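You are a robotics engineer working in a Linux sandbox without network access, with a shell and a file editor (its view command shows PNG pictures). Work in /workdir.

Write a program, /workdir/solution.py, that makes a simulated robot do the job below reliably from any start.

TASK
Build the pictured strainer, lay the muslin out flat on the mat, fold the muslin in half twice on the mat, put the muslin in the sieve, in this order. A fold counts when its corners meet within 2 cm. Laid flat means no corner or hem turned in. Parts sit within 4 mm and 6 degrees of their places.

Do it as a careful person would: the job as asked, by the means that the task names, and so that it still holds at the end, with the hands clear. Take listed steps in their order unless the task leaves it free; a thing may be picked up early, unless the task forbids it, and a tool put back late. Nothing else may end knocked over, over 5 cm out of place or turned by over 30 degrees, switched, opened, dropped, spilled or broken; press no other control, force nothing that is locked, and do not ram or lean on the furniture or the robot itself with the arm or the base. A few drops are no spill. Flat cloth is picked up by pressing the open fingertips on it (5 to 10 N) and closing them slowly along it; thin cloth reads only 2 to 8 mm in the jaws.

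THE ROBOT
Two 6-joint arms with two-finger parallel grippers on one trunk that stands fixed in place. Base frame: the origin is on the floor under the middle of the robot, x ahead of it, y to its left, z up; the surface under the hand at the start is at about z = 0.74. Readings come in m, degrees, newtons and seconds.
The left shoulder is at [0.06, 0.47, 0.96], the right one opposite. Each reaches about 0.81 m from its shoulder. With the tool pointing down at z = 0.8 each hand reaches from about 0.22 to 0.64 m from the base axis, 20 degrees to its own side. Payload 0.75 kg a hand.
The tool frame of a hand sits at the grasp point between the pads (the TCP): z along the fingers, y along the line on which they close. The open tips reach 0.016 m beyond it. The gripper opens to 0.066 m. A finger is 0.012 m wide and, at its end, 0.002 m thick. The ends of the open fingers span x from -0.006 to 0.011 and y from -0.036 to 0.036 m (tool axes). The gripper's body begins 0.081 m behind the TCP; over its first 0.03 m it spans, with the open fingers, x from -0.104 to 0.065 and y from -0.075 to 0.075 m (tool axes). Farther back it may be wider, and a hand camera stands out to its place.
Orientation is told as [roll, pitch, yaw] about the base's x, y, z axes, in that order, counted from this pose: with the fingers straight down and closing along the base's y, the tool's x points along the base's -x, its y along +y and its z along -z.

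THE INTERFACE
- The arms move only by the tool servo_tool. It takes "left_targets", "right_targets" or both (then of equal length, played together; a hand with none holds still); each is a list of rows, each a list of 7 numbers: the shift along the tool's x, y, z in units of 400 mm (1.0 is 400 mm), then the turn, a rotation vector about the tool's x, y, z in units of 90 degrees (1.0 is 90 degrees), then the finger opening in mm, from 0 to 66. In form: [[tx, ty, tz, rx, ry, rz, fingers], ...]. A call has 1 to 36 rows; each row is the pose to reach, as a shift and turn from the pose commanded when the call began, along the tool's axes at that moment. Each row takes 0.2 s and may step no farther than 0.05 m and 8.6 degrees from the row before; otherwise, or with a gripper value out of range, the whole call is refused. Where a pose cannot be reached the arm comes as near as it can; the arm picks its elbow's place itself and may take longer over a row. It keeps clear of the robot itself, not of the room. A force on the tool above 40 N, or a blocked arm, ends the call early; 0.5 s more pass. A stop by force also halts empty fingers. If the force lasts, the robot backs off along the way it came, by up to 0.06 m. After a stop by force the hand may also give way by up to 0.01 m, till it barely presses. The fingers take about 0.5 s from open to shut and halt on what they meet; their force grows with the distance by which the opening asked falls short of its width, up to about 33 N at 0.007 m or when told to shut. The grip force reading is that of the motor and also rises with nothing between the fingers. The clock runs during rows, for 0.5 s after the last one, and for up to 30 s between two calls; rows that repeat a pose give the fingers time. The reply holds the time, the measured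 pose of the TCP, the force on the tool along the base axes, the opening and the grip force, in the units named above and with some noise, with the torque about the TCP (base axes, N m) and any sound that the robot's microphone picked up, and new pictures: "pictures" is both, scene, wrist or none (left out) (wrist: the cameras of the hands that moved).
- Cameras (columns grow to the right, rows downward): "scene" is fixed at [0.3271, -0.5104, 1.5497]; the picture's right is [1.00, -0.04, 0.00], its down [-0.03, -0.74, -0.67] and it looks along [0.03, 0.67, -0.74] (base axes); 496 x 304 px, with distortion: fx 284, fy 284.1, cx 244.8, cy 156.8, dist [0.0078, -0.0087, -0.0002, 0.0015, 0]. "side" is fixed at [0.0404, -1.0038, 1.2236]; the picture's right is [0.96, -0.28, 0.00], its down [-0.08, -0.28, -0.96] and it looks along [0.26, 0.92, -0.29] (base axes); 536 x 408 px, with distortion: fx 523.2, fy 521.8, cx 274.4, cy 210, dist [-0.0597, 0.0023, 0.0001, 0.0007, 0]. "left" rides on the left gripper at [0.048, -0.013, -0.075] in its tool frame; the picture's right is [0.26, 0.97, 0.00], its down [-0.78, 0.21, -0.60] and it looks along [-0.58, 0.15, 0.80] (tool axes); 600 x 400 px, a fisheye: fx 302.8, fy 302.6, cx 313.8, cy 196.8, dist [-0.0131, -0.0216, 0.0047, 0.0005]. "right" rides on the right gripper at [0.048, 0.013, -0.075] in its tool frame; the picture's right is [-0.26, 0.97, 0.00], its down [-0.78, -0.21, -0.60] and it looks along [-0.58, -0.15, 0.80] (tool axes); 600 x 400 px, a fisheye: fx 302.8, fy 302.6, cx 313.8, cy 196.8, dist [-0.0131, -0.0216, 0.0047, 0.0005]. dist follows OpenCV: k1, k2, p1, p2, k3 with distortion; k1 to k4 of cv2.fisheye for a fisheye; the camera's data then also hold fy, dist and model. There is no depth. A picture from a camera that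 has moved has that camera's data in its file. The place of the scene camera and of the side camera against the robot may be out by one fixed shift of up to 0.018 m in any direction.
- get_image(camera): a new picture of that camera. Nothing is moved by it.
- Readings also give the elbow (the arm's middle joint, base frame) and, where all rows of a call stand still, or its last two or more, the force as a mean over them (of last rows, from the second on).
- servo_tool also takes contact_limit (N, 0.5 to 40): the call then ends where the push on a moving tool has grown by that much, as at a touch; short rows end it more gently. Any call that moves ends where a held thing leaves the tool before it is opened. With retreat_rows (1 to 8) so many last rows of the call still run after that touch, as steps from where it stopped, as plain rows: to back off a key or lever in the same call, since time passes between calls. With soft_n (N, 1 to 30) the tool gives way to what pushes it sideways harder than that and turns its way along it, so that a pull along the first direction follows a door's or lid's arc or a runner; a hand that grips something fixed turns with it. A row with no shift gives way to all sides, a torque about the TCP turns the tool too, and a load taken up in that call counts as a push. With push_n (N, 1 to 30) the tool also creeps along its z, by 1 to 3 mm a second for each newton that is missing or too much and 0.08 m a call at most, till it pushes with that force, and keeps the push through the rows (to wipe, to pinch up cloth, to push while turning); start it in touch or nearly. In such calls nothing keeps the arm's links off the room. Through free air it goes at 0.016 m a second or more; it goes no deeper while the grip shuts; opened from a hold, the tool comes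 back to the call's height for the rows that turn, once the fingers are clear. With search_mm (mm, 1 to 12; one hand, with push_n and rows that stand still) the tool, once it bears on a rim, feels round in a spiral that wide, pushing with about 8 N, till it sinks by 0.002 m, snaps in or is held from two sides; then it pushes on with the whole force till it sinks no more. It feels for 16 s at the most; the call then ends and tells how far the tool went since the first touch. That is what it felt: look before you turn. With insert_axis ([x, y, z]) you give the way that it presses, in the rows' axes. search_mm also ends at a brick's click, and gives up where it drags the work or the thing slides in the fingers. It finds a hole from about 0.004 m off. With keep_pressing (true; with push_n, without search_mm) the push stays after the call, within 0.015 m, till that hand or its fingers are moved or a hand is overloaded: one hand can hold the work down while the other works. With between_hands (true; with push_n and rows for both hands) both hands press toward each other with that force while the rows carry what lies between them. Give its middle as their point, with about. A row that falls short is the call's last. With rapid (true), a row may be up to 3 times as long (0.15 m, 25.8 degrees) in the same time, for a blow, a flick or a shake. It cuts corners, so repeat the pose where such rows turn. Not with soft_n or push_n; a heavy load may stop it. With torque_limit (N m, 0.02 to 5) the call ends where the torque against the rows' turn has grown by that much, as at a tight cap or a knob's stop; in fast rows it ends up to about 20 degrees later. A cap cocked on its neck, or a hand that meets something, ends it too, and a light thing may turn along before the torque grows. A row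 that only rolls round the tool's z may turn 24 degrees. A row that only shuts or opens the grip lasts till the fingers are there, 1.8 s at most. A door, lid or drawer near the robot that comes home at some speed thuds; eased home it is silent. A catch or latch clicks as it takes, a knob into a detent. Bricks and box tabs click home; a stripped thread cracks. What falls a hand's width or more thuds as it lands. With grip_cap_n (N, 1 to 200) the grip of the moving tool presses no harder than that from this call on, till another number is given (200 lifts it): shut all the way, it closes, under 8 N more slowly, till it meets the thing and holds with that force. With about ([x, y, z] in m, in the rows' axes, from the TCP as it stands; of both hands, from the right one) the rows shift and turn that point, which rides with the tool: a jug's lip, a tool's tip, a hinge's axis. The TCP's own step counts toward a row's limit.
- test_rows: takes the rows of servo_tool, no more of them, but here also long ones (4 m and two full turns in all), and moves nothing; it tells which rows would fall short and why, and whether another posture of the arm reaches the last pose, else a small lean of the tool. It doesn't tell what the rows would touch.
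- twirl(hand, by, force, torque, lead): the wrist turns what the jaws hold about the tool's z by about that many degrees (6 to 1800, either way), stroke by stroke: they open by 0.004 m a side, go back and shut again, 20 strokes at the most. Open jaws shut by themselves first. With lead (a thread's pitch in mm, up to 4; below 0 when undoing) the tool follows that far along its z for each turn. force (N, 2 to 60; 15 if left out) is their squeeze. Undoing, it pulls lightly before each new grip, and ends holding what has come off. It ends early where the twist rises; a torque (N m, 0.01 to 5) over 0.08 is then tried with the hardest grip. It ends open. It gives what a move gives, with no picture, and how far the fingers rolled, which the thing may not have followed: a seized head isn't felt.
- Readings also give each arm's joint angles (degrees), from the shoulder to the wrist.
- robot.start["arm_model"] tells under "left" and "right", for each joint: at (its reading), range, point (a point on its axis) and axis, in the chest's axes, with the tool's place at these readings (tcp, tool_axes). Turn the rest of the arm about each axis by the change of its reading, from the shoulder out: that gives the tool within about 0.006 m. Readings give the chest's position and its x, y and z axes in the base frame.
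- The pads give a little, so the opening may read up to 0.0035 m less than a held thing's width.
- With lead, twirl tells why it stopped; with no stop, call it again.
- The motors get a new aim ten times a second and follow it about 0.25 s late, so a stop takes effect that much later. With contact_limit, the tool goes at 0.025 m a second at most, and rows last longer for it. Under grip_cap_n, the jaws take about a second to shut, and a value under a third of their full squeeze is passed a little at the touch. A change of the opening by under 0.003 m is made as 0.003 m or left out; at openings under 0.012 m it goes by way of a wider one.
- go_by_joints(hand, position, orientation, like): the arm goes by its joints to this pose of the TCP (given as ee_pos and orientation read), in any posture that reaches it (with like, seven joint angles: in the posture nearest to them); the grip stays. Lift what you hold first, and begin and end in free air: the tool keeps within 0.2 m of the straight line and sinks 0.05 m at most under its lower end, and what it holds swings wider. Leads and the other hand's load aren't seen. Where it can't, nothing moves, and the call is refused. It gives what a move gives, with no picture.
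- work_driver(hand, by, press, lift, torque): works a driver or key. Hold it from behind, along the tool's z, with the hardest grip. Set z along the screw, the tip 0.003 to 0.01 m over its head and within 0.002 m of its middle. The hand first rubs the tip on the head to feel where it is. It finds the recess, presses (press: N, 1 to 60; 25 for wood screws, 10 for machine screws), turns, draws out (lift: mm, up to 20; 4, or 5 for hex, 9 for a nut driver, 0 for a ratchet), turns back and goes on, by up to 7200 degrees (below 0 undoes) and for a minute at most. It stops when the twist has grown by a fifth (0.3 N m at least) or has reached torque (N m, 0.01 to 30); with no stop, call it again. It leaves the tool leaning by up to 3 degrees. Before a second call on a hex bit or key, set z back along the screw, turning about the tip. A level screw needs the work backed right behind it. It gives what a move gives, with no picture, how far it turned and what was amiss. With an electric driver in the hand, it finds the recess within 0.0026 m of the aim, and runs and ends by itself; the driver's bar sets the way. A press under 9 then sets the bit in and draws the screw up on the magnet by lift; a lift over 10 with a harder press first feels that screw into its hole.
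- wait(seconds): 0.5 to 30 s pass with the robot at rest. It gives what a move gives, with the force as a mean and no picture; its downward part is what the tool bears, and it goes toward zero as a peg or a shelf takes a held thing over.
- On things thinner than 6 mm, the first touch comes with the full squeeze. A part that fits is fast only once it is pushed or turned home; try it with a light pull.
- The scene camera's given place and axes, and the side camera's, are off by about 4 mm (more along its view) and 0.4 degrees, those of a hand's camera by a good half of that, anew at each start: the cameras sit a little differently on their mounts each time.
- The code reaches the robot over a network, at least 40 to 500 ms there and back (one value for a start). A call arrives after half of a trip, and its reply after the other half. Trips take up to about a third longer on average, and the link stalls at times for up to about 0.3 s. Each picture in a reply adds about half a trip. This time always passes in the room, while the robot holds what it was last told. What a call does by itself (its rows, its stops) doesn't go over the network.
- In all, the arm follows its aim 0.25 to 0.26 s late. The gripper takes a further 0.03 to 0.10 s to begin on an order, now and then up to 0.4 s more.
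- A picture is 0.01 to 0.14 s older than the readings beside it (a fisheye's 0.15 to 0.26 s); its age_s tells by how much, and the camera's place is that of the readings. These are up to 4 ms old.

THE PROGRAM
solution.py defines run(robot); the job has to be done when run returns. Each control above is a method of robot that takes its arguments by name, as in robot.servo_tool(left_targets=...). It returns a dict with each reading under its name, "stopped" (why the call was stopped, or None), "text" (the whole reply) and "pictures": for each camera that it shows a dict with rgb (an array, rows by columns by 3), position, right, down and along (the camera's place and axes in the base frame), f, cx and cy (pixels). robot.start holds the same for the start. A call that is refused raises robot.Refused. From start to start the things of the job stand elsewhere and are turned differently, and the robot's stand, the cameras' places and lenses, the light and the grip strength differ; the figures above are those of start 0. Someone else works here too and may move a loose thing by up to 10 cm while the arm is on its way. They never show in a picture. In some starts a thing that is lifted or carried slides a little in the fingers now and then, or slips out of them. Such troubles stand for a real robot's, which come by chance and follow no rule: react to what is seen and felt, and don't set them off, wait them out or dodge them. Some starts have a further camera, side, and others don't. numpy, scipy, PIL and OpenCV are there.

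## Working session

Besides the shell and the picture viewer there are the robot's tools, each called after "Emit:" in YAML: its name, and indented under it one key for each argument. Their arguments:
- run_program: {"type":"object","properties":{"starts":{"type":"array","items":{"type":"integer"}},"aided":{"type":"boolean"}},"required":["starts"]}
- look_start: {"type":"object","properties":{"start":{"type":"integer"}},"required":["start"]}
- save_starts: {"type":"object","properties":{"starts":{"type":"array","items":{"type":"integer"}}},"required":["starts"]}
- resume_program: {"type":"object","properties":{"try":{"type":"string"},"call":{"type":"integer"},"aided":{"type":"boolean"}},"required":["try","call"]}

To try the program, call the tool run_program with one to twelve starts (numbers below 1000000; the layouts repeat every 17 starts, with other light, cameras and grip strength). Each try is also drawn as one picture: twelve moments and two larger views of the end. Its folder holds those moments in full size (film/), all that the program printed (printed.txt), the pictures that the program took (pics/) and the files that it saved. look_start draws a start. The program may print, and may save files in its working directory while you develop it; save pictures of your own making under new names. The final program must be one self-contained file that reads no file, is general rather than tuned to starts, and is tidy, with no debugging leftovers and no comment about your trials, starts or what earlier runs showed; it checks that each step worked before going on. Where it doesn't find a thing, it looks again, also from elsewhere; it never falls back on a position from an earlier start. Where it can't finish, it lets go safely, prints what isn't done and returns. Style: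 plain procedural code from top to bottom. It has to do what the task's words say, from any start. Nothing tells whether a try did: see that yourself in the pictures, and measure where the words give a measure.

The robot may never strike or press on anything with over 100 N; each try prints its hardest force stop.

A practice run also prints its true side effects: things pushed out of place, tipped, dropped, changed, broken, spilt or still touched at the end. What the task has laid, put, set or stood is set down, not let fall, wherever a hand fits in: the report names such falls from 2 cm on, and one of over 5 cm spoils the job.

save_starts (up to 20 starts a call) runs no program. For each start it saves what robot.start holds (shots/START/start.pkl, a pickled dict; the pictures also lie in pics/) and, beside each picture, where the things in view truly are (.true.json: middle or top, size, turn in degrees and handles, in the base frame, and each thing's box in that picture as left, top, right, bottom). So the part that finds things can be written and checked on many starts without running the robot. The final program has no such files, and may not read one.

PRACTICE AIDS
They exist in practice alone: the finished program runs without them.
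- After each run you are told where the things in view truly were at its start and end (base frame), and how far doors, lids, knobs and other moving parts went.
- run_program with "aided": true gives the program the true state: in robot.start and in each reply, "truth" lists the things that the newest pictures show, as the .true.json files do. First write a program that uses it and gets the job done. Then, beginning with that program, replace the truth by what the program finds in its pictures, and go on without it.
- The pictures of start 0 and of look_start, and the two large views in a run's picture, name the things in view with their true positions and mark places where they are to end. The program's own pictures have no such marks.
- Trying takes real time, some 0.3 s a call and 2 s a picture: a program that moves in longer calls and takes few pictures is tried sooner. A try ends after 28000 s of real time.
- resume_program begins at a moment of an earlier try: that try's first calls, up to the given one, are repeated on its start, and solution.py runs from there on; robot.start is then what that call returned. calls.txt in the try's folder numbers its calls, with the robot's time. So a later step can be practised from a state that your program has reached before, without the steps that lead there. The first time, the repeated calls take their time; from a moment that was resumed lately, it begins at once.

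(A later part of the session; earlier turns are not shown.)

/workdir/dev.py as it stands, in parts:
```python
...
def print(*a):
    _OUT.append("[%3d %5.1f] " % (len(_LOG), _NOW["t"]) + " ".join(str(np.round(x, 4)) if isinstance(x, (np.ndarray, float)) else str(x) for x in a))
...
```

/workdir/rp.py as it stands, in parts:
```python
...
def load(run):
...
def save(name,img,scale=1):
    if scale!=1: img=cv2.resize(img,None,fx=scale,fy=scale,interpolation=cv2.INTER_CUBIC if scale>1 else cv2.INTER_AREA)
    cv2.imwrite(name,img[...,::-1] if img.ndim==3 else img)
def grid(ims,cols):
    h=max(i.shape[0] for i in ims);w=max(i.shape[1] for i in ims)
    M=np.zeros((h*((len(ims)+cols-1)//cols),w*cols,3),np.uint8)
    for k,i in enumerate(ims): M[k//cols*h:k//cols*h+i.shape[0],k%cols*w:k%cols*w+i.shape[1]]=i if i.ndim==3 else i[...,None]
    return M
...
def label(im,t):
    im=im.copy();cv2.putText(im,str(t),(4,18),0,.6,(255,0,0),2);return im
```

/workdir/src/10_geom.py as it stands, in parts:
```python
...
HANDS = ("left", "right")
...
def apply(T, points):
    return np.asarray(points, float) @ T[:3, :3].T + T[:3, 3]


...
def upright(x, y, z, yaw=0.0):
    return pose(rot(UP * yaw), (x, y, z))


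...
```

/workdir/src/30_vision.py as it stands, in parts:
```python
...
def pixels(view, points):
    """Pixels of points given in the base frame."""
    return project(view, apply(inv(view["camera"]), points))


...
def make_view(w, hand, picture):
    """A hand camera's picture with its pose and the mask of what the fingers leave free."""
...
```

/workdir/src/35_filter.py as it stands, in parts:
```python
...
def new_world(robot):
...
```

View /workdir/v/a.png

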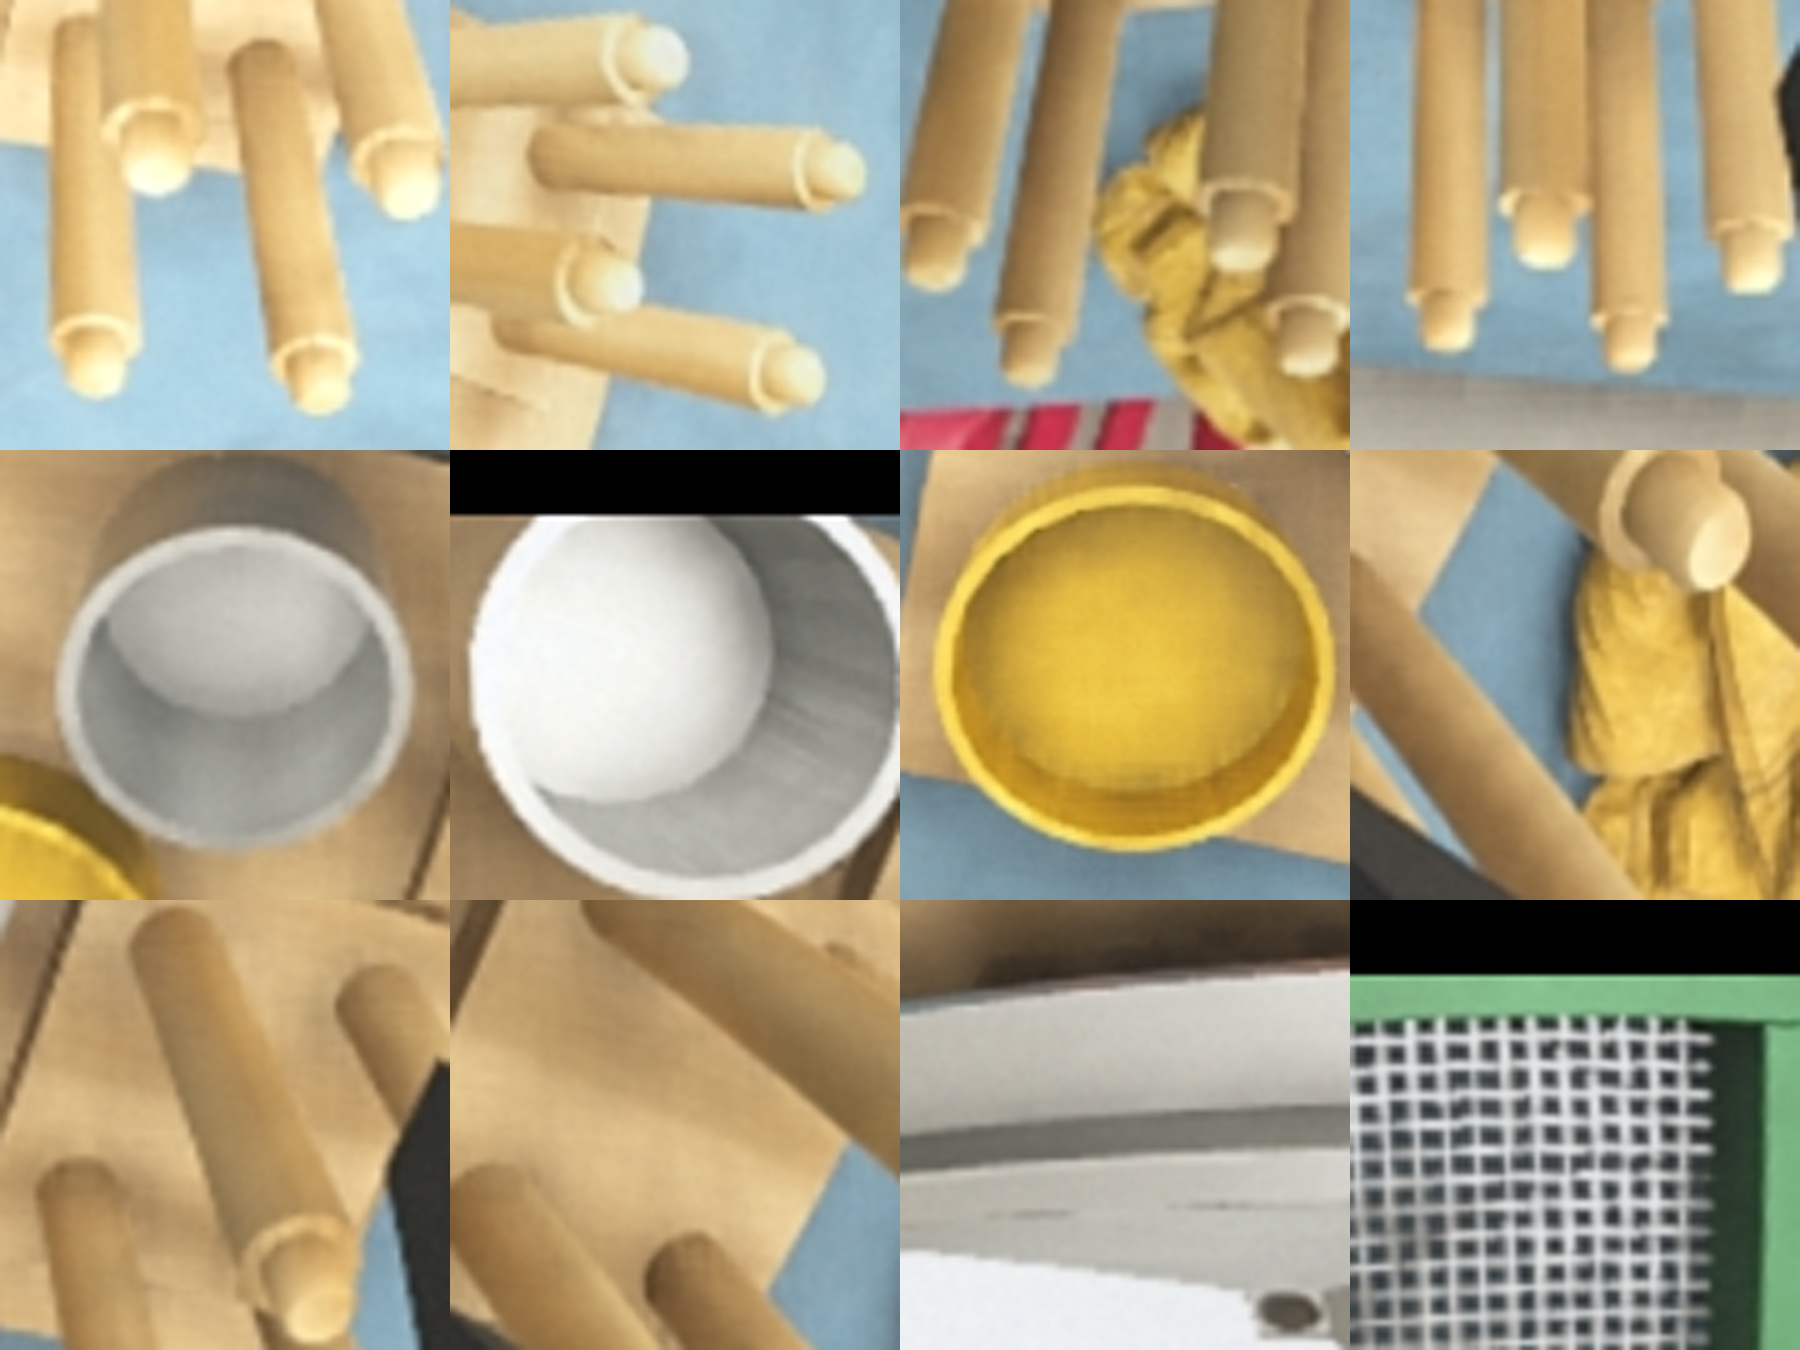

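Emit:
save_starts:
  starts: [17,18,19,20,21,22,23,24,25,26,27,28,29,30,31,32,33,34,35,36]

```text
shots/17: start.pkl, pics/000_scene.true.json, pics/000_right.true.json, pics/000_left.true.json, pics/000_side.true.json
shots/18: start.pkl, pics/000_scene.true.json, pics/000_right.true.json, pics/000_left.true.json, pics/000_side.true.json
shots/19: start.pkl, pics/000_scene.true.json, pics/000_right.true.json, pics/000_left.true.json, pics/000_side.true.json
shots/20: start.pkl, pics/000_scene.true.json, pics/000_right.true.json, pics/000_left.true.json, pics/000_side.true.json
shots/21: start.pkl, pics/000_scene.true.json, pics/000_right.true.json, pics/000_left.true.json, pics/000_side.true.json
shots/22: start.pkl, pics/000_scene.true.json, pics/000_right.true.json, pics/000_left.true.json, pics/000_side.true.json
shots/23: start.pkl, pics/000_scene.true.json, pics/000_right.true.json, pics/000_left.true.json, pics/000_side.true.json
shots/24: start.pkl, pics/000_scene.true.json, pics/000_right.true.json, pics/000_left.true.json, pics/000_side.true.json
shots/25: start.pkl, pics/000_scene.true.json, pics/000_right.true.json, pics/000_left.true.json, pics/000_side.true.json
shots/26: start.pkl, pics/000_scene.true.json, pics/000_right.true.json, pics/000_left.true.json, pics/000_side.true.json
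shots/27: start.pkl, pics/000_scene.true.json, pics/000_right.true.json, pics/000_left.true.json, pics/000_side.true.json
shots/28: start.pkl, pics/000_scene.true.json, pics/000_right.true.json, pics/000_left.true.json, pics/000_side.true.json
shots/29: start.pkl, pics/000_scene.true.json, pics/000_right.true.json, pics/000_left.true.json, pics/000_side.true.json
shots/30: start.pkl, pics/000_scene.true.json, pics/000_right.true.json, pics/000_left.true.json, pics/000_side.true.json
shots/31: start.pkl, pics/000_scene.true.json, pics/000_right.true.json, pics/000_left.true.json, pics/000_side.true.json
shots/32: start.pkl, pics/000_scene.true.json, pics/000_right.true.json, pics/000_left.true.json, pics/000_side.true.json
shots/33: start.pkl, pics/000_scene.true.json, pics/000_right.true.json, pics/000_left.true.json, pics/000_side.true.json
shots/34: start.pkl, pics/000_scene.true.json, pics/000_right.true.json, pics/000_left.true.json, pics/000_side.true.json
shots/35: start.pkl, pics/000_scene.true.json, pics/000_right.true.json, pics/000_left.true.json, pics/000_side.true.json
shots/36: start.pkl, pics/000_scene.true.json, pics/000_right.true.json, pics/000_left.true.json, pics/000_side.true.json
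```

```bash
cd /workdir; cat > col.py <<'E'
from rp import *
import json
class R: pass
S={}
ims=[]
for s in range(37):
    r=R();r.start=pickle.load(open(f'shots/{s}/start.pkl','rb'));w=new_world(r)
    tr={}
    for f in glob.glob(f'shots/{s}/pics/*.true.json'):
        for t in json.load(open(f))['things']:
            if 'centre' in t: tr[t['name']]=t
    for h in HANDS:
        v=make_view(w,h,r.start['pictures'][h]);im=v['smooth']+4
        lg=np.log(im);b=(lg[...,2]-lg[...,0])[v['free']>0];px=im[v['free']>0]
        ok=px.max(1)>70;thr=np.percentile(b[ok],97);ref=np.median(px[ok&(b>thr-.18)],0)
        S.setdefault('ref',[]).append(np.r_[np.log(ref[0]/ref[1]),np.log(ref[2]/ref[1]),np.log(ref[1])])
        if h=='left' and s>=17: ims.append(label(cv2.resize(v['rgb'],(300,200)),s))
        for n,offs,z in (('strainer base',[(x,y) for x in(-.07,.07) for y in (-.04,0,.04)],.756),('mat',[(x,y) for x in(-.1,0,.1) for y in (-.1,0,.1)],.744),('tin hopper',[(x,y) for x in(-.05,0,.05) for y in (-.05,.05)],.8),('drip dish',[(0,0)],.76),('catch can',[(0,0)],.79),('leg board',[(.09,-.05),(-.07,0)],.755),('muslin',[(0,0)],.77),('yellow t-shirt',[(0,0)],.78)):
            if n not in tr: continue
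            t=tr[n];T=upright(*t['centre'][:2],z,np.radians(t.get('yaw',0)))
            for o in offs:
                u=pixels(v,apply(T,[*o,0])).astype(int)
                if 3<u[0]<596 and 3<u[1]<396 and v['free'][u[1],u[0]] and np.hypot(u[0]-313,u[1]-197)<280:
                    c=np.log(im[u[1],u[0]]/ref);S.setdefault(n,[]).append([c[0]-c[1],c[2]-c[1],c[1]])
        c=np.log(px/ref);g=(c[:,1]-c[:,2]>.25)&(c[:,1]-c[:,0]>.05)&(px[:,1]>50)
        if g.sum()>300: S.setdefault('green',[]).extend(np.c_[c[g,0]-c[g,1],c[g,2]-c[g,1],c[g,1]][::50])
        t=c[ok&(b>thr-.3)][::300];S.setdefault('table',[]).extend(np.c_[t[:,0]-t[:,1],t[:,2]-t[:,1],t[:,1]])
for n,x in S.items(): print(n,len(x),np.percentile(x,[3,20,50,80,97],axis=0).T.round(2).tolist())
save('v/a.png',grid(ims,5))
E
python3 col.py
```

```text
ref 74 [[-0.27, -0.24, -0.21, -0.18, -0.15], [0.02, 0.05, 0.07, 0.1, 0.13], [5.11, 5.2, 5.33, 5.42, 5.52]]
strainer base 128 [[0.37, 0.44, 0.47, 0.55, 0.59], [-0.45, -0.37, -0.31, -0.26, -0.21], [-0.53, -0.34, -0.22, -0.1, -0.02]]
mat 341 [[0.16, 0.18, 0.19, 0.19, 0.21], [-0.1, -0.09, -0.08, -0.05, 0.01], [-0.59, -0.52, -0.48, -0.43, -0.34]]
tin hopper 153 [[0.16, 0.2, 0.21, 0.23, 0.25], [-0.17, -0.14, -0.11, -0.09, -0.05], [-0.44, -0.12, 0.19, 0.29, 0.35]]
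drip dish 19 [[0.21, 0.28, 0.36, 0.39, 0.47], [-1.42, -1.13, -1.01, -0.8, -0.72], [-0.22, 0.01, 0.17, 0.2, 0.22]]
catch can 11 [[0.19, 0.2, 0.21, 0.21, 0.25], [-0.18, -0.13, -0.12, -0.11, -0.1], [-0.77, -0.23, 0.03, 0.1, 0.16]]
leg board 20 [[0.2, 0.32, 0.36, 0.38, 0.4], [-0.5, -0.41, -0.39, -0.35, -0.28], [-0.16, -0.05, 0.1, 0.17, 0.23]]
green 2001 [[-0.32, -0.28, -0.22, -0.17, -0.08], [-0.47, -0.42, -0.38, -0.33, -0.26], [-0.81, -0.49, -0.26, 0.11, 0.18]]
table 19661 [[-0.04, -0.01, 0.02, 0.17, 0.19], [-0.1, -0.06, -0.01, 0.01, 0.03], [-0.61, -0.41, -0.02, 0.05, 0.21]]
yellow t-shirt 14 [[0.34, 0.38, 0.4, 0.41, 0.43], [-0.89, -0.87, -0.86, -0.84, -0.74], [-0.2, -0.05, -0.02, 0.01, 0.09]]
```

View /workdir/v/a.png

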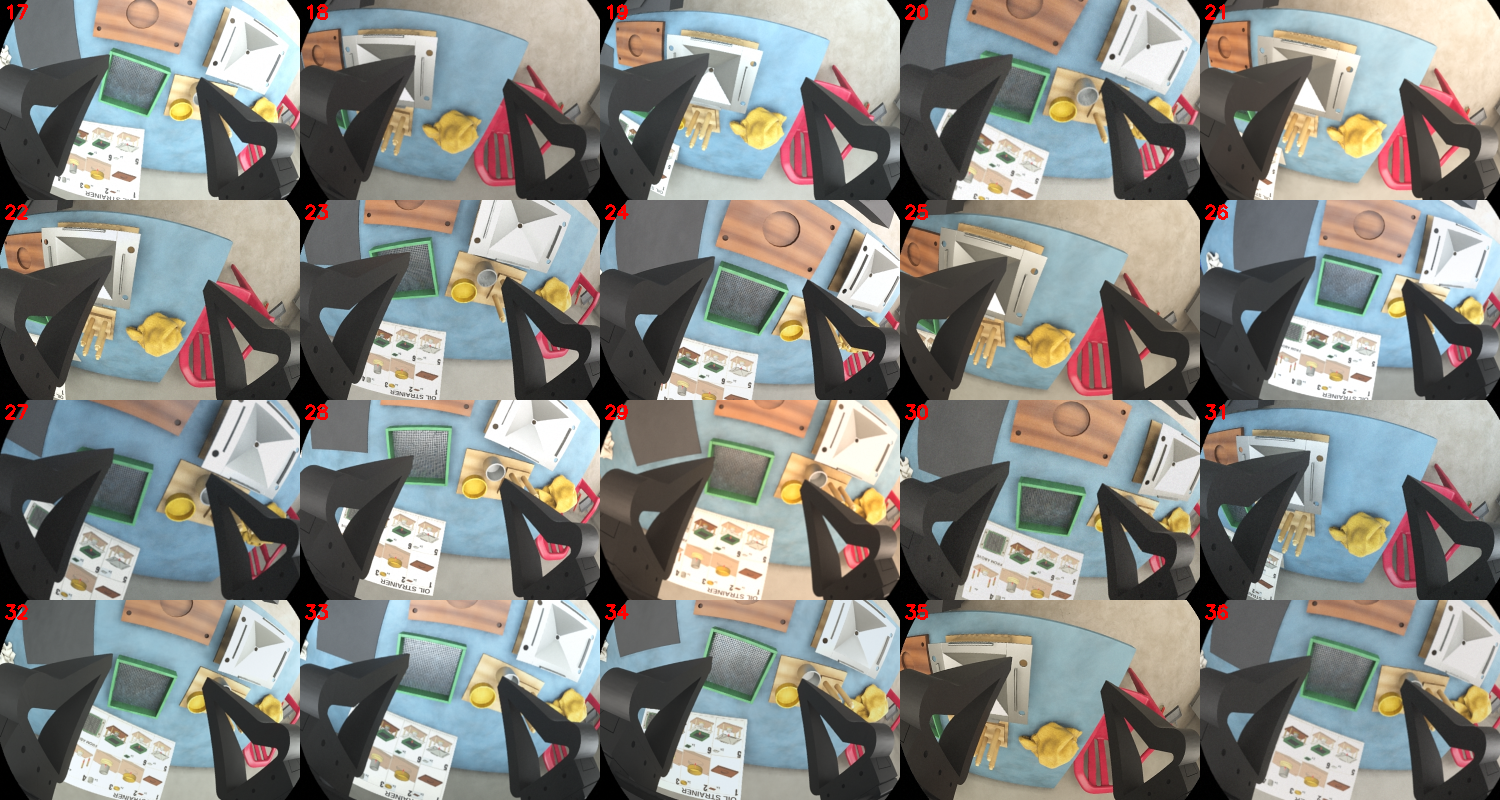

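```bash
cd /workdir && ls -la . src runs && cat src/10_geom.py src/20_arm.py
```

```text
.:
total 67656
drwxr-xr-x  8 agent agent     4096 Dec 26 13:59 .
drwxr-xr-x 22 root  root      4096 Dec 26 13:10 ..
-rw-r--r--  1 agent agent     7705 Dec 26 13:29 an.py
-rw-r--r--  1 agent agent     1292 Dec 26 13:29 cal1.py
-rw-r--r--  1 agent agent     1513 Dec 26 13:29 cal2.py
-rw-r--r--  1 agent agent     1952 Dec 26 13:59 col.py
-rw-r--r--  1 agent agent     1465 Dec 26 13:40 dev.py
-rw-r--r--  1 agent agent     2424 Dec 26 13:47 fr.py
-rw-r--r--  1 agent agent 69157620 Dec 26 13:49 m1.pkl
-rw-r--r--  1 agent agent     1321 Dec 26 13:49 m1.py
-rw-r--r--  1 agent agent      482 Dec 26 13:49 m2.py
-rw-r--r--  1 agent agent      628 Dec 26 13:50 m3.py
-rwxr-xr-x  1 agent agent      119 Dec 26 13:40 mk
-rw-r--r--  1 agent agent      530 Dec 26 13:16 mont.py
drwxr-xr-x  2 agent agent     4096 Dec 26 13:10 pics
-rw-r--r--  1 agent agent     2222 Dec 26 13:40 rp.py
drwxr-xr-x  8 agent agent     4096 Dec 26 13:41 runs
drwxr-xr-x 39 agent agent     4096 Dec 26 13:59 shots
-rw-r--r--  1 agent agent    23692 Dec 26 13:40 solution.py
drwxr-xr-x  2 agent agent     4096 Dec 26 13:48 src
drwxr-xr-x  3 agent agent     4096 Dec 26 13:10 start0
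-rw-r--r--  1 agent agent     1168 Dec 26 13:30 t1.py
-rw-r--r--  1 agent agent     2211 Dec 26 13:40 t2.py
drwxr-xr-x  2 agent agent     4096 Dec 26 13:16 v

runs:
total 32
drwxr-xr-x 8 agent agent 4096 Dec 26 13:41 .
drwxr-xr-x 8 agent agent 4096 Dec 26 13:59 ..
drwxr-xr-x 4 agent agent 4096 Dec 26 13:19 002_start1
drwxr-xr-x 4 agent agent 4096 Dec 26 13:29 003_start1
drwxr-xr-x 4 agent agent 4096 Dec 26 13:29 003_start4
drwxr-xr-x 4 agent agent 4096 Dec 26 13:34 004_start1
drwxr-xr-x 4 agent agent 4096 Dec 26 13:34 004_start4
drwxr-xr-x 4 agent agent 4096 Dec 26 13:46 005_start6

src:
total 44
drwxr-xr-x 2 agent agent 4096 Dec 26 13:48 .
drwxr-xr-x 8 agent agent 4096 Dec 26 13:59 ..
-rw-r--r-- 1 agent agent 1973 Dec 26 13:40 10_geom.py
-rw-r--r-- 1 agent agent 9985 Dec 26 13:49 20_arm.py
-rw-r--r-- 1 agent agent 8710 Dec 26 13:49 30_vision.py
-rw-r--r-- 1 agent agent 4673 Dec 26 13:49 35_filter.py
import cv2
import numpy as np

TABLE = 0.74
HANDS = ("left", "right")
DOWN = np.diag([-1.0, 1.0, -1.0])
UP = np.array([0.0, 0.0, 1.0])


class GiveUp(Exception):
    """A step cannot be finished."""


# ---------------------------------------------------------------- poses

def rot(vector):
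    return cv2.Rodrigues(np.asarray(vector, float))[0]


def rotvec(R):
    skew = np.array([R[2, 1] - R[1, 2], R[0, 2] - R[2, 0], R[1, 0] - R[0, 1]]) / 2
    sine, cosine = np.linalg.norm(skew), (np.trace(R) - 1) / 2
    if cosine < -0.99:
        return cv2.Rodrigues(np.ascontiguousarray(R))[0].ravel()
    return skew * np.arctan2(sine, cosine) / max(sine, 1e-15)


def pose(R=np.eye(3), p=(0, 0, 0)):
    T = np.eye(4)
    T[:3, :3], T[:3, 3] = R, p
    return T


def inv(T):
    return pose(T[:3, :3].T, -T[:3, :3].T @ T[:3, 3])


def apply(T, points):
    return np.asarray(points, float) @ T[:3, :3].T + T[:3, 3]


def from6(v):
    return pose(rot(v[3:]), v[:3])


def to6(T):
    return np.r_[T[:3, 3], rotvec(T[:3, :3])]


def upright(x, y, z, yaw=0.0):
    return pose(rot(UP * yaw), (x, y, z))


def shifted(T, shift):
    return pose(T[:3, :3], T[:3, 3] + shift)


def raised(T, height):
    return shifted(T, UP * height)


def yaw_of(T):
    return np.arctan2(T[1, 0], T[0, 0])


def wrap(angle, period=2 * np.pi):
    return (angle + period / 2) % period - period / 2


def unit(v):
    return v / (np.linalg.norm(v, axis=-1, keepdims=True) + 1e-12)


def heading(angle):
    return np.array([np.cos(angle), np.sin(angle), 0.0])


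def bearing(v):
    return np.arctan2(v[1], v[0])


def tool_axes(yaw=0.0, pitch=0.0, roll=0.0):
    return rot(UP * yaw) @ rot([0, pitch, 0]) @ rot([roll, 0, 0]) @ DOWN


def between(A, B, share):
    turn = rotvec(A[:3, :3].T @ B[:3, :3])
    return pose(A[:3, :3] @ rot(turn * share), A[:3, 3] + (B[:3, 3] - A[:3, 3]) * share)


def spread(*sigmas):
    return np.diag(np.concatenate([np.atleast_1d(s) for s in sigmas]) ** 2.0)


# ---------------------------------------------------------------- arms

JOINTS = [0, 1, 3, 4, 5, 6]
OPEN = 66.0


def chain(arm, q):
    """The tool's pose at the joint angles q, and its Jacobian."""
    T, points, axes = np.eye(4), [], []
    for axis, point, turn in zip(arm["axes"], arm["points"], q - arm["at"]):
        points.append(apply(T, point))
        axes.append(T[:3, :3] @ axis)
        R = rot(axis * turn)
        T = T @ pose(R, point - R @ point)
    T = T @ arm["tool"]
    return T, np.c_[np.cross(axes, T[:3, 3] - np.array(points)), axes].T


def solve_joints(arm, T, q):
    """Joint angles near q that put the tool at T, or None."""
    for _ in range(40):
        now, J = chain(arm, q)
        miss = np.r_[T[:3, 3] - now[:3, 3], rotvec(T[:3, :3] @ now[:3, :3].T)]
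        if np.abs(miss).max() < 2e-6:
            return q
        step = np.linalg.solve(J.T @ J + 1e-7 * np.eye(6), J.T @ miss)
        q = q + step * min(1.0, 0.3 / np.abs(step).max())
        q[2] = max(q[2], np.radians(13.0))
    return None


def fresh_joints(arm, T):
    """Joint angles for T with the elbow up and the wrist bent down, or None."""
    side = 1.0 if arm["hand"] == "left" else -1.0
    way = bearing(apply(T, [0, 0, -0.2]) - arm["points"][1])
    roll = wrap(np.arctan2(-T[0, 1], T[1, 1]) - way)
    return solve_joints(arm, T, np.array([-side * way, 0.3, 1.3, 0.0, 1.3, side * roll]))


def reachable(arm, T, bend=26.0):
    q = fresh_joints(arm, T)
    return (q is not None and q[2] > np.radians(bend)
            and bool(np.all((q > arm["range"][:, 0] + 0.05) & (q < arm["range"][:, 1] - 0.05))))


def new_arm(start, hand):
    model, chest = start["arm_model"][hand], np.array(start["chest position"])
    axes = rot(rotvec(np.array(model["tool_axes"]).T @ DOWN)) @ DOWN
    return {"hand": hand, "at": np.radians(model["at"])[JOINTS], "range": np.radians(model["range"])[JOINTS],
            "axes": unit(np.array(model["axis"])[JOINTS]), "points": np.array(model["point"])[JOINTS] + chest,
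            "tool": pose(axes, np.array(model["tcp"]) + chest),
            "trim": np.zeros((2, 6)), "load": 0.0, "grip": OPEN, "lost_aim": True}


def take_readings(w, reply):
    w["reply"] = reply
    for hand in HANDS:
        arm = w[hand]
        roll, pitch, yaw = np.radians(reply[hand + "_orientation"])
        arm["read"] = pose(tool_axes(yaw, pitch, roll), reply[hand + "_ee_pos"])
        coarse = np.radians(reply[hand + "_joint angles"])[JOINTS]
        fine = solve_joints(arm, arm["read"], coarse)
        arm["q"] = fine if fine is not None and np.abs(fine - coarse).max() < 0.02 else coarse
        arm["opening"] = reply[hand + "_opening"]
        arm["force"] = np.array(reply.get(hand + "_mean force", reply[hand + "_wrist_force"]))


def arm_errors(w, hand, state=None):
    """What the filter holds of an arm: its joints' errors, its camera mount's error, and its height error."""
    own = (w["state"] if state is None else state)[13 * HANDS.index(hand):]
    return own[:6], own[6:12], own[12]


def tool(w, hand, q=None, state=None):
    """Where the tool truly is at these joint readings."""
    joints, _, height = arm_errors(w, hand, state)
    return raised(chain(w[hand], (w[hand]["q"] if q is None else q) + joints)[0], height)


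def readings_for(w, hand, T, near):
    """The joint readings at which the tool truly is at T."""
    joints, _, height = arm_errors(w, hand)
    q = solve_joints(w[hand], raised(T, -height), near + joints)
    if q is None:
        raise GiveUp("the %s arm cannot reach %s" % (hand, np.round(T[:3, 3], 2)))
    return q - joints


def reset_aim(w, hand, target=None):
    """Go to a pose in free air by an absolute command, after which the arm's aim is known again."""
    arm = w[hand]
    q = arm["q"] if target is None else readings_for(w, hand, target, arm["q"])
    q = q - softness(arm, q)[0]
    aim = chain(arm, q)[0]
    R = aim[:3, :3] @ DOWN
    angles = np.degrees([np.arctan2(R[2, 1], R[2, 2]), -np.arcsin(R[2, 0]), np.arctan2(R[1, 0], R[0, 0])])
    take_readings(w, w["robot"].go_by_joints(hand=hand, position=aim[:3, 3].tolist(), orientation=angles.tolist(),
                                             like=np.insert(np.degrees(q), 2, 0.0).tolist()))
    arm["aim"], arm["lost_aim"] = aim, False


def play(w, aims, grips, **options):
    """Send each hand's list of aims and openings; tell whether they all ran."""
    count = len(next(iter(aims.values())))
    for first in range(0, count, 36):
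        rows = {}
        for hand in aims:
            steps = [to6(inv(w[hand]["aim"]) @ T) for T in aims[hand][first:first + 36]]
            rows[hand + "_targets"] = [[*map(float, v[:3] / 0.4), *map(float, v[3:] / (np.pi / 2)), float(g)]
                                       for v, g in zip(steps, grips[hand][first:])]
        shown = options.get("pictures", "none") if first + 36 >= count else "none"
        reply = w["robot"].servo_tool(**rows, **{**options, "pictures": shown})
        take_readings(w, reply)
        for hand in aims:
            arm = w[hand]
            arm["aim"], arm["grip"] = aims[hand][:first + 36][-1], grips[hand][:first + 36][-1]
            if reply["stopped"] or "push_n" in options or hand + " hand out of reach" in reply["text"]:
                arm["aim"], arm["lost_aim"] = chain(arm, arm["q"] - softness(arm, arm["q"])[0])[0], True
        if reply["stopped"]:
            return False
    return True


def lay_path(starts, goals, step):
    """Cut the straight lines through each hand's goals into rows, the same number for all hands."""
    paths = {hand: [starts[hand]] for hand in goals}
    for leg in range(len(next(iter(goals.values())))):
        sizes = [to6(inv(paths[hand][-1]) @ goals[hand][leg]) for hand in goals]
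        count = max(max(np.linalg.norm(v[:3]) / step, np.linalg.norm(v[3:]) / min(0.115, step * 5)) for v in sizes)
        count = max(int(np.ceil(count)), 1)
        for hand in goals:
            last = paths[hand][-1]
            paths[hand] += [between(last, goals[hand][leg], k / count) for k in range(1, count + 1)]
    for path in paths.values():
        path.insert(-1, between(path[-2], path[-1], 0.7))
    return paths


def softness(arm, q):
    """How far each joint sags under gravity, and how far it trails its aim because of friction."""
    shoulder, elbow, wrist = -chain(arm, q)[1][2, [1, 2, 4]]
    torque = 19.1 * shoulder - 7.6 * elbow - 7.2 * wrist + arm["load"] * shoulder
    sag = np.array([0.0, 0.1 + 0.19 * torque, 0.25, 0.0, 0.05, 0.0])
    drag = np.array([0.12, 0.48 + 0.096 * abs(torque), 0.46, 0.08, 0.26, 0.11])
    return np.radians(sag), np.radians(drag)


def lead_friction(w, hand, path):
    """Aims that make the joints follow the path in spite of their friction, and the ways they turn last."""
    arm = w[hand]
    q, slack, way, angles, ways = arm["q"], arm["q"], np.zeros(6), [], []
    for T in path:
        q = readings_for(w, hand, T, q)
        moving = np.abs(q - slack) > 0.001
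        way = np.where(moving, np.sign(q - slack), way)
        slack = np.where(moving, q - way * 0.001, slack)
        angles.append(q)
        ways.append(way)
    ways[0] = ways[1]
    aims = []
    for q, turning in zip(angles + [angles[-1]] * 2, ways + [way, 0 * way]):
        sag, drag = softness(arm, q)
        trim = arm["trim"].mean(0) + turning * (arm["trim"][1] - arm["trim"][0]) / 2
        aims.append(chain(arm, q - sag + turning * drag + trim)[0])
    return aims, angles[-1], way


def within_row_limits(w, aims):
    """Put in extra rows wherever a step is too long for one."""
    out = {hand: [w[hand]["aim"]] for hand in aims}
    for row in range(len(next(iter(aims.values())))):
        sizes = [to6(inv(out[hand][-1]) @ aims[hand][row]) for hand in aims]
        count = 1 + int(max(max(np.linalg.norm(v[:3]) / 0.048, np.linalg.norm(v[3:]) / 0.145) for v in sizes))
        for hand in aims:
            last = out[hand][-1]
            out[hand] += [between(last, aims[hand][row], k / count) for k in range(1, count + 1)]
    return {hand: rows[1:] for hand, rows in out.items()}


def move_hands(w, goals, step=0.035, grip=None, learn=False, **options):
    """Move the tools along straight lines through their goals; tell whether the move ran to its end."""
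    paths = lay_path({hand: tool(w, hand) for hand in goals}, goals, step)
    plans = {hand: lead_friction(w, hand, paths[hand]) for hand in goals}
    aims = within_row_limits(w, {hand: plans[hand][0] for hand in goals})
    grips = {hand: [w[hand]["grip"] if grip is None else grip] * len(aims[hand]) for hand in goals}
    done = play(w, aims, grips, **options)
    for hand, (_, wanted, way) in plans.items():
        arm = w[hand]
        if done and learn and not arm["lost_aim"]:
            limit = 0.6 * softness(arm, wanted)[1] + 0.001
            arm["trim"] = np.clip(arm["trim"] + 0.5 * (wanted - arm["q"]) * np.array([way < 0, way > 0]), -limit, limit)
    return done


def move(w, hand, *goals, **options):
    return move_hands(w, {hand: list(goals)}, **options)


def miss_of(w, hand, goal, point=(0, 0, 0)):
    """How far a point that rides with the tool is from its goal."""
    return apply(tool(w, hand), point) - apply(goal, point)


def settle(w, hand, goal, tolerance=0.001, point=(0, 0, 0), tries=4, **options):
    """Creep to the goal in free air until the readings agree with it."""
    for _ in range(tries):
        miss = miss_of(w, hand, goal, point)
        if np.linalg.norm(miss * [1, 1, 0.5]) < tolerance:
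            return True
        move(w, hand, goal, step=0.008, learn=True, **options)
    return False


def set_grip(w, hand, opening, rows=3, **options):
    """Change the opening evenly over some rows while the arm stands still."""
    arm = w[hand]
    first = min(arm["opening"] * 1000, OPEN) if rows > 3 else opening
    grips = list(np.linspace(first, opening, rows))
    return play(w, {hand: [arm["aim"]] * rows}, {hand: grips}, **options)
```

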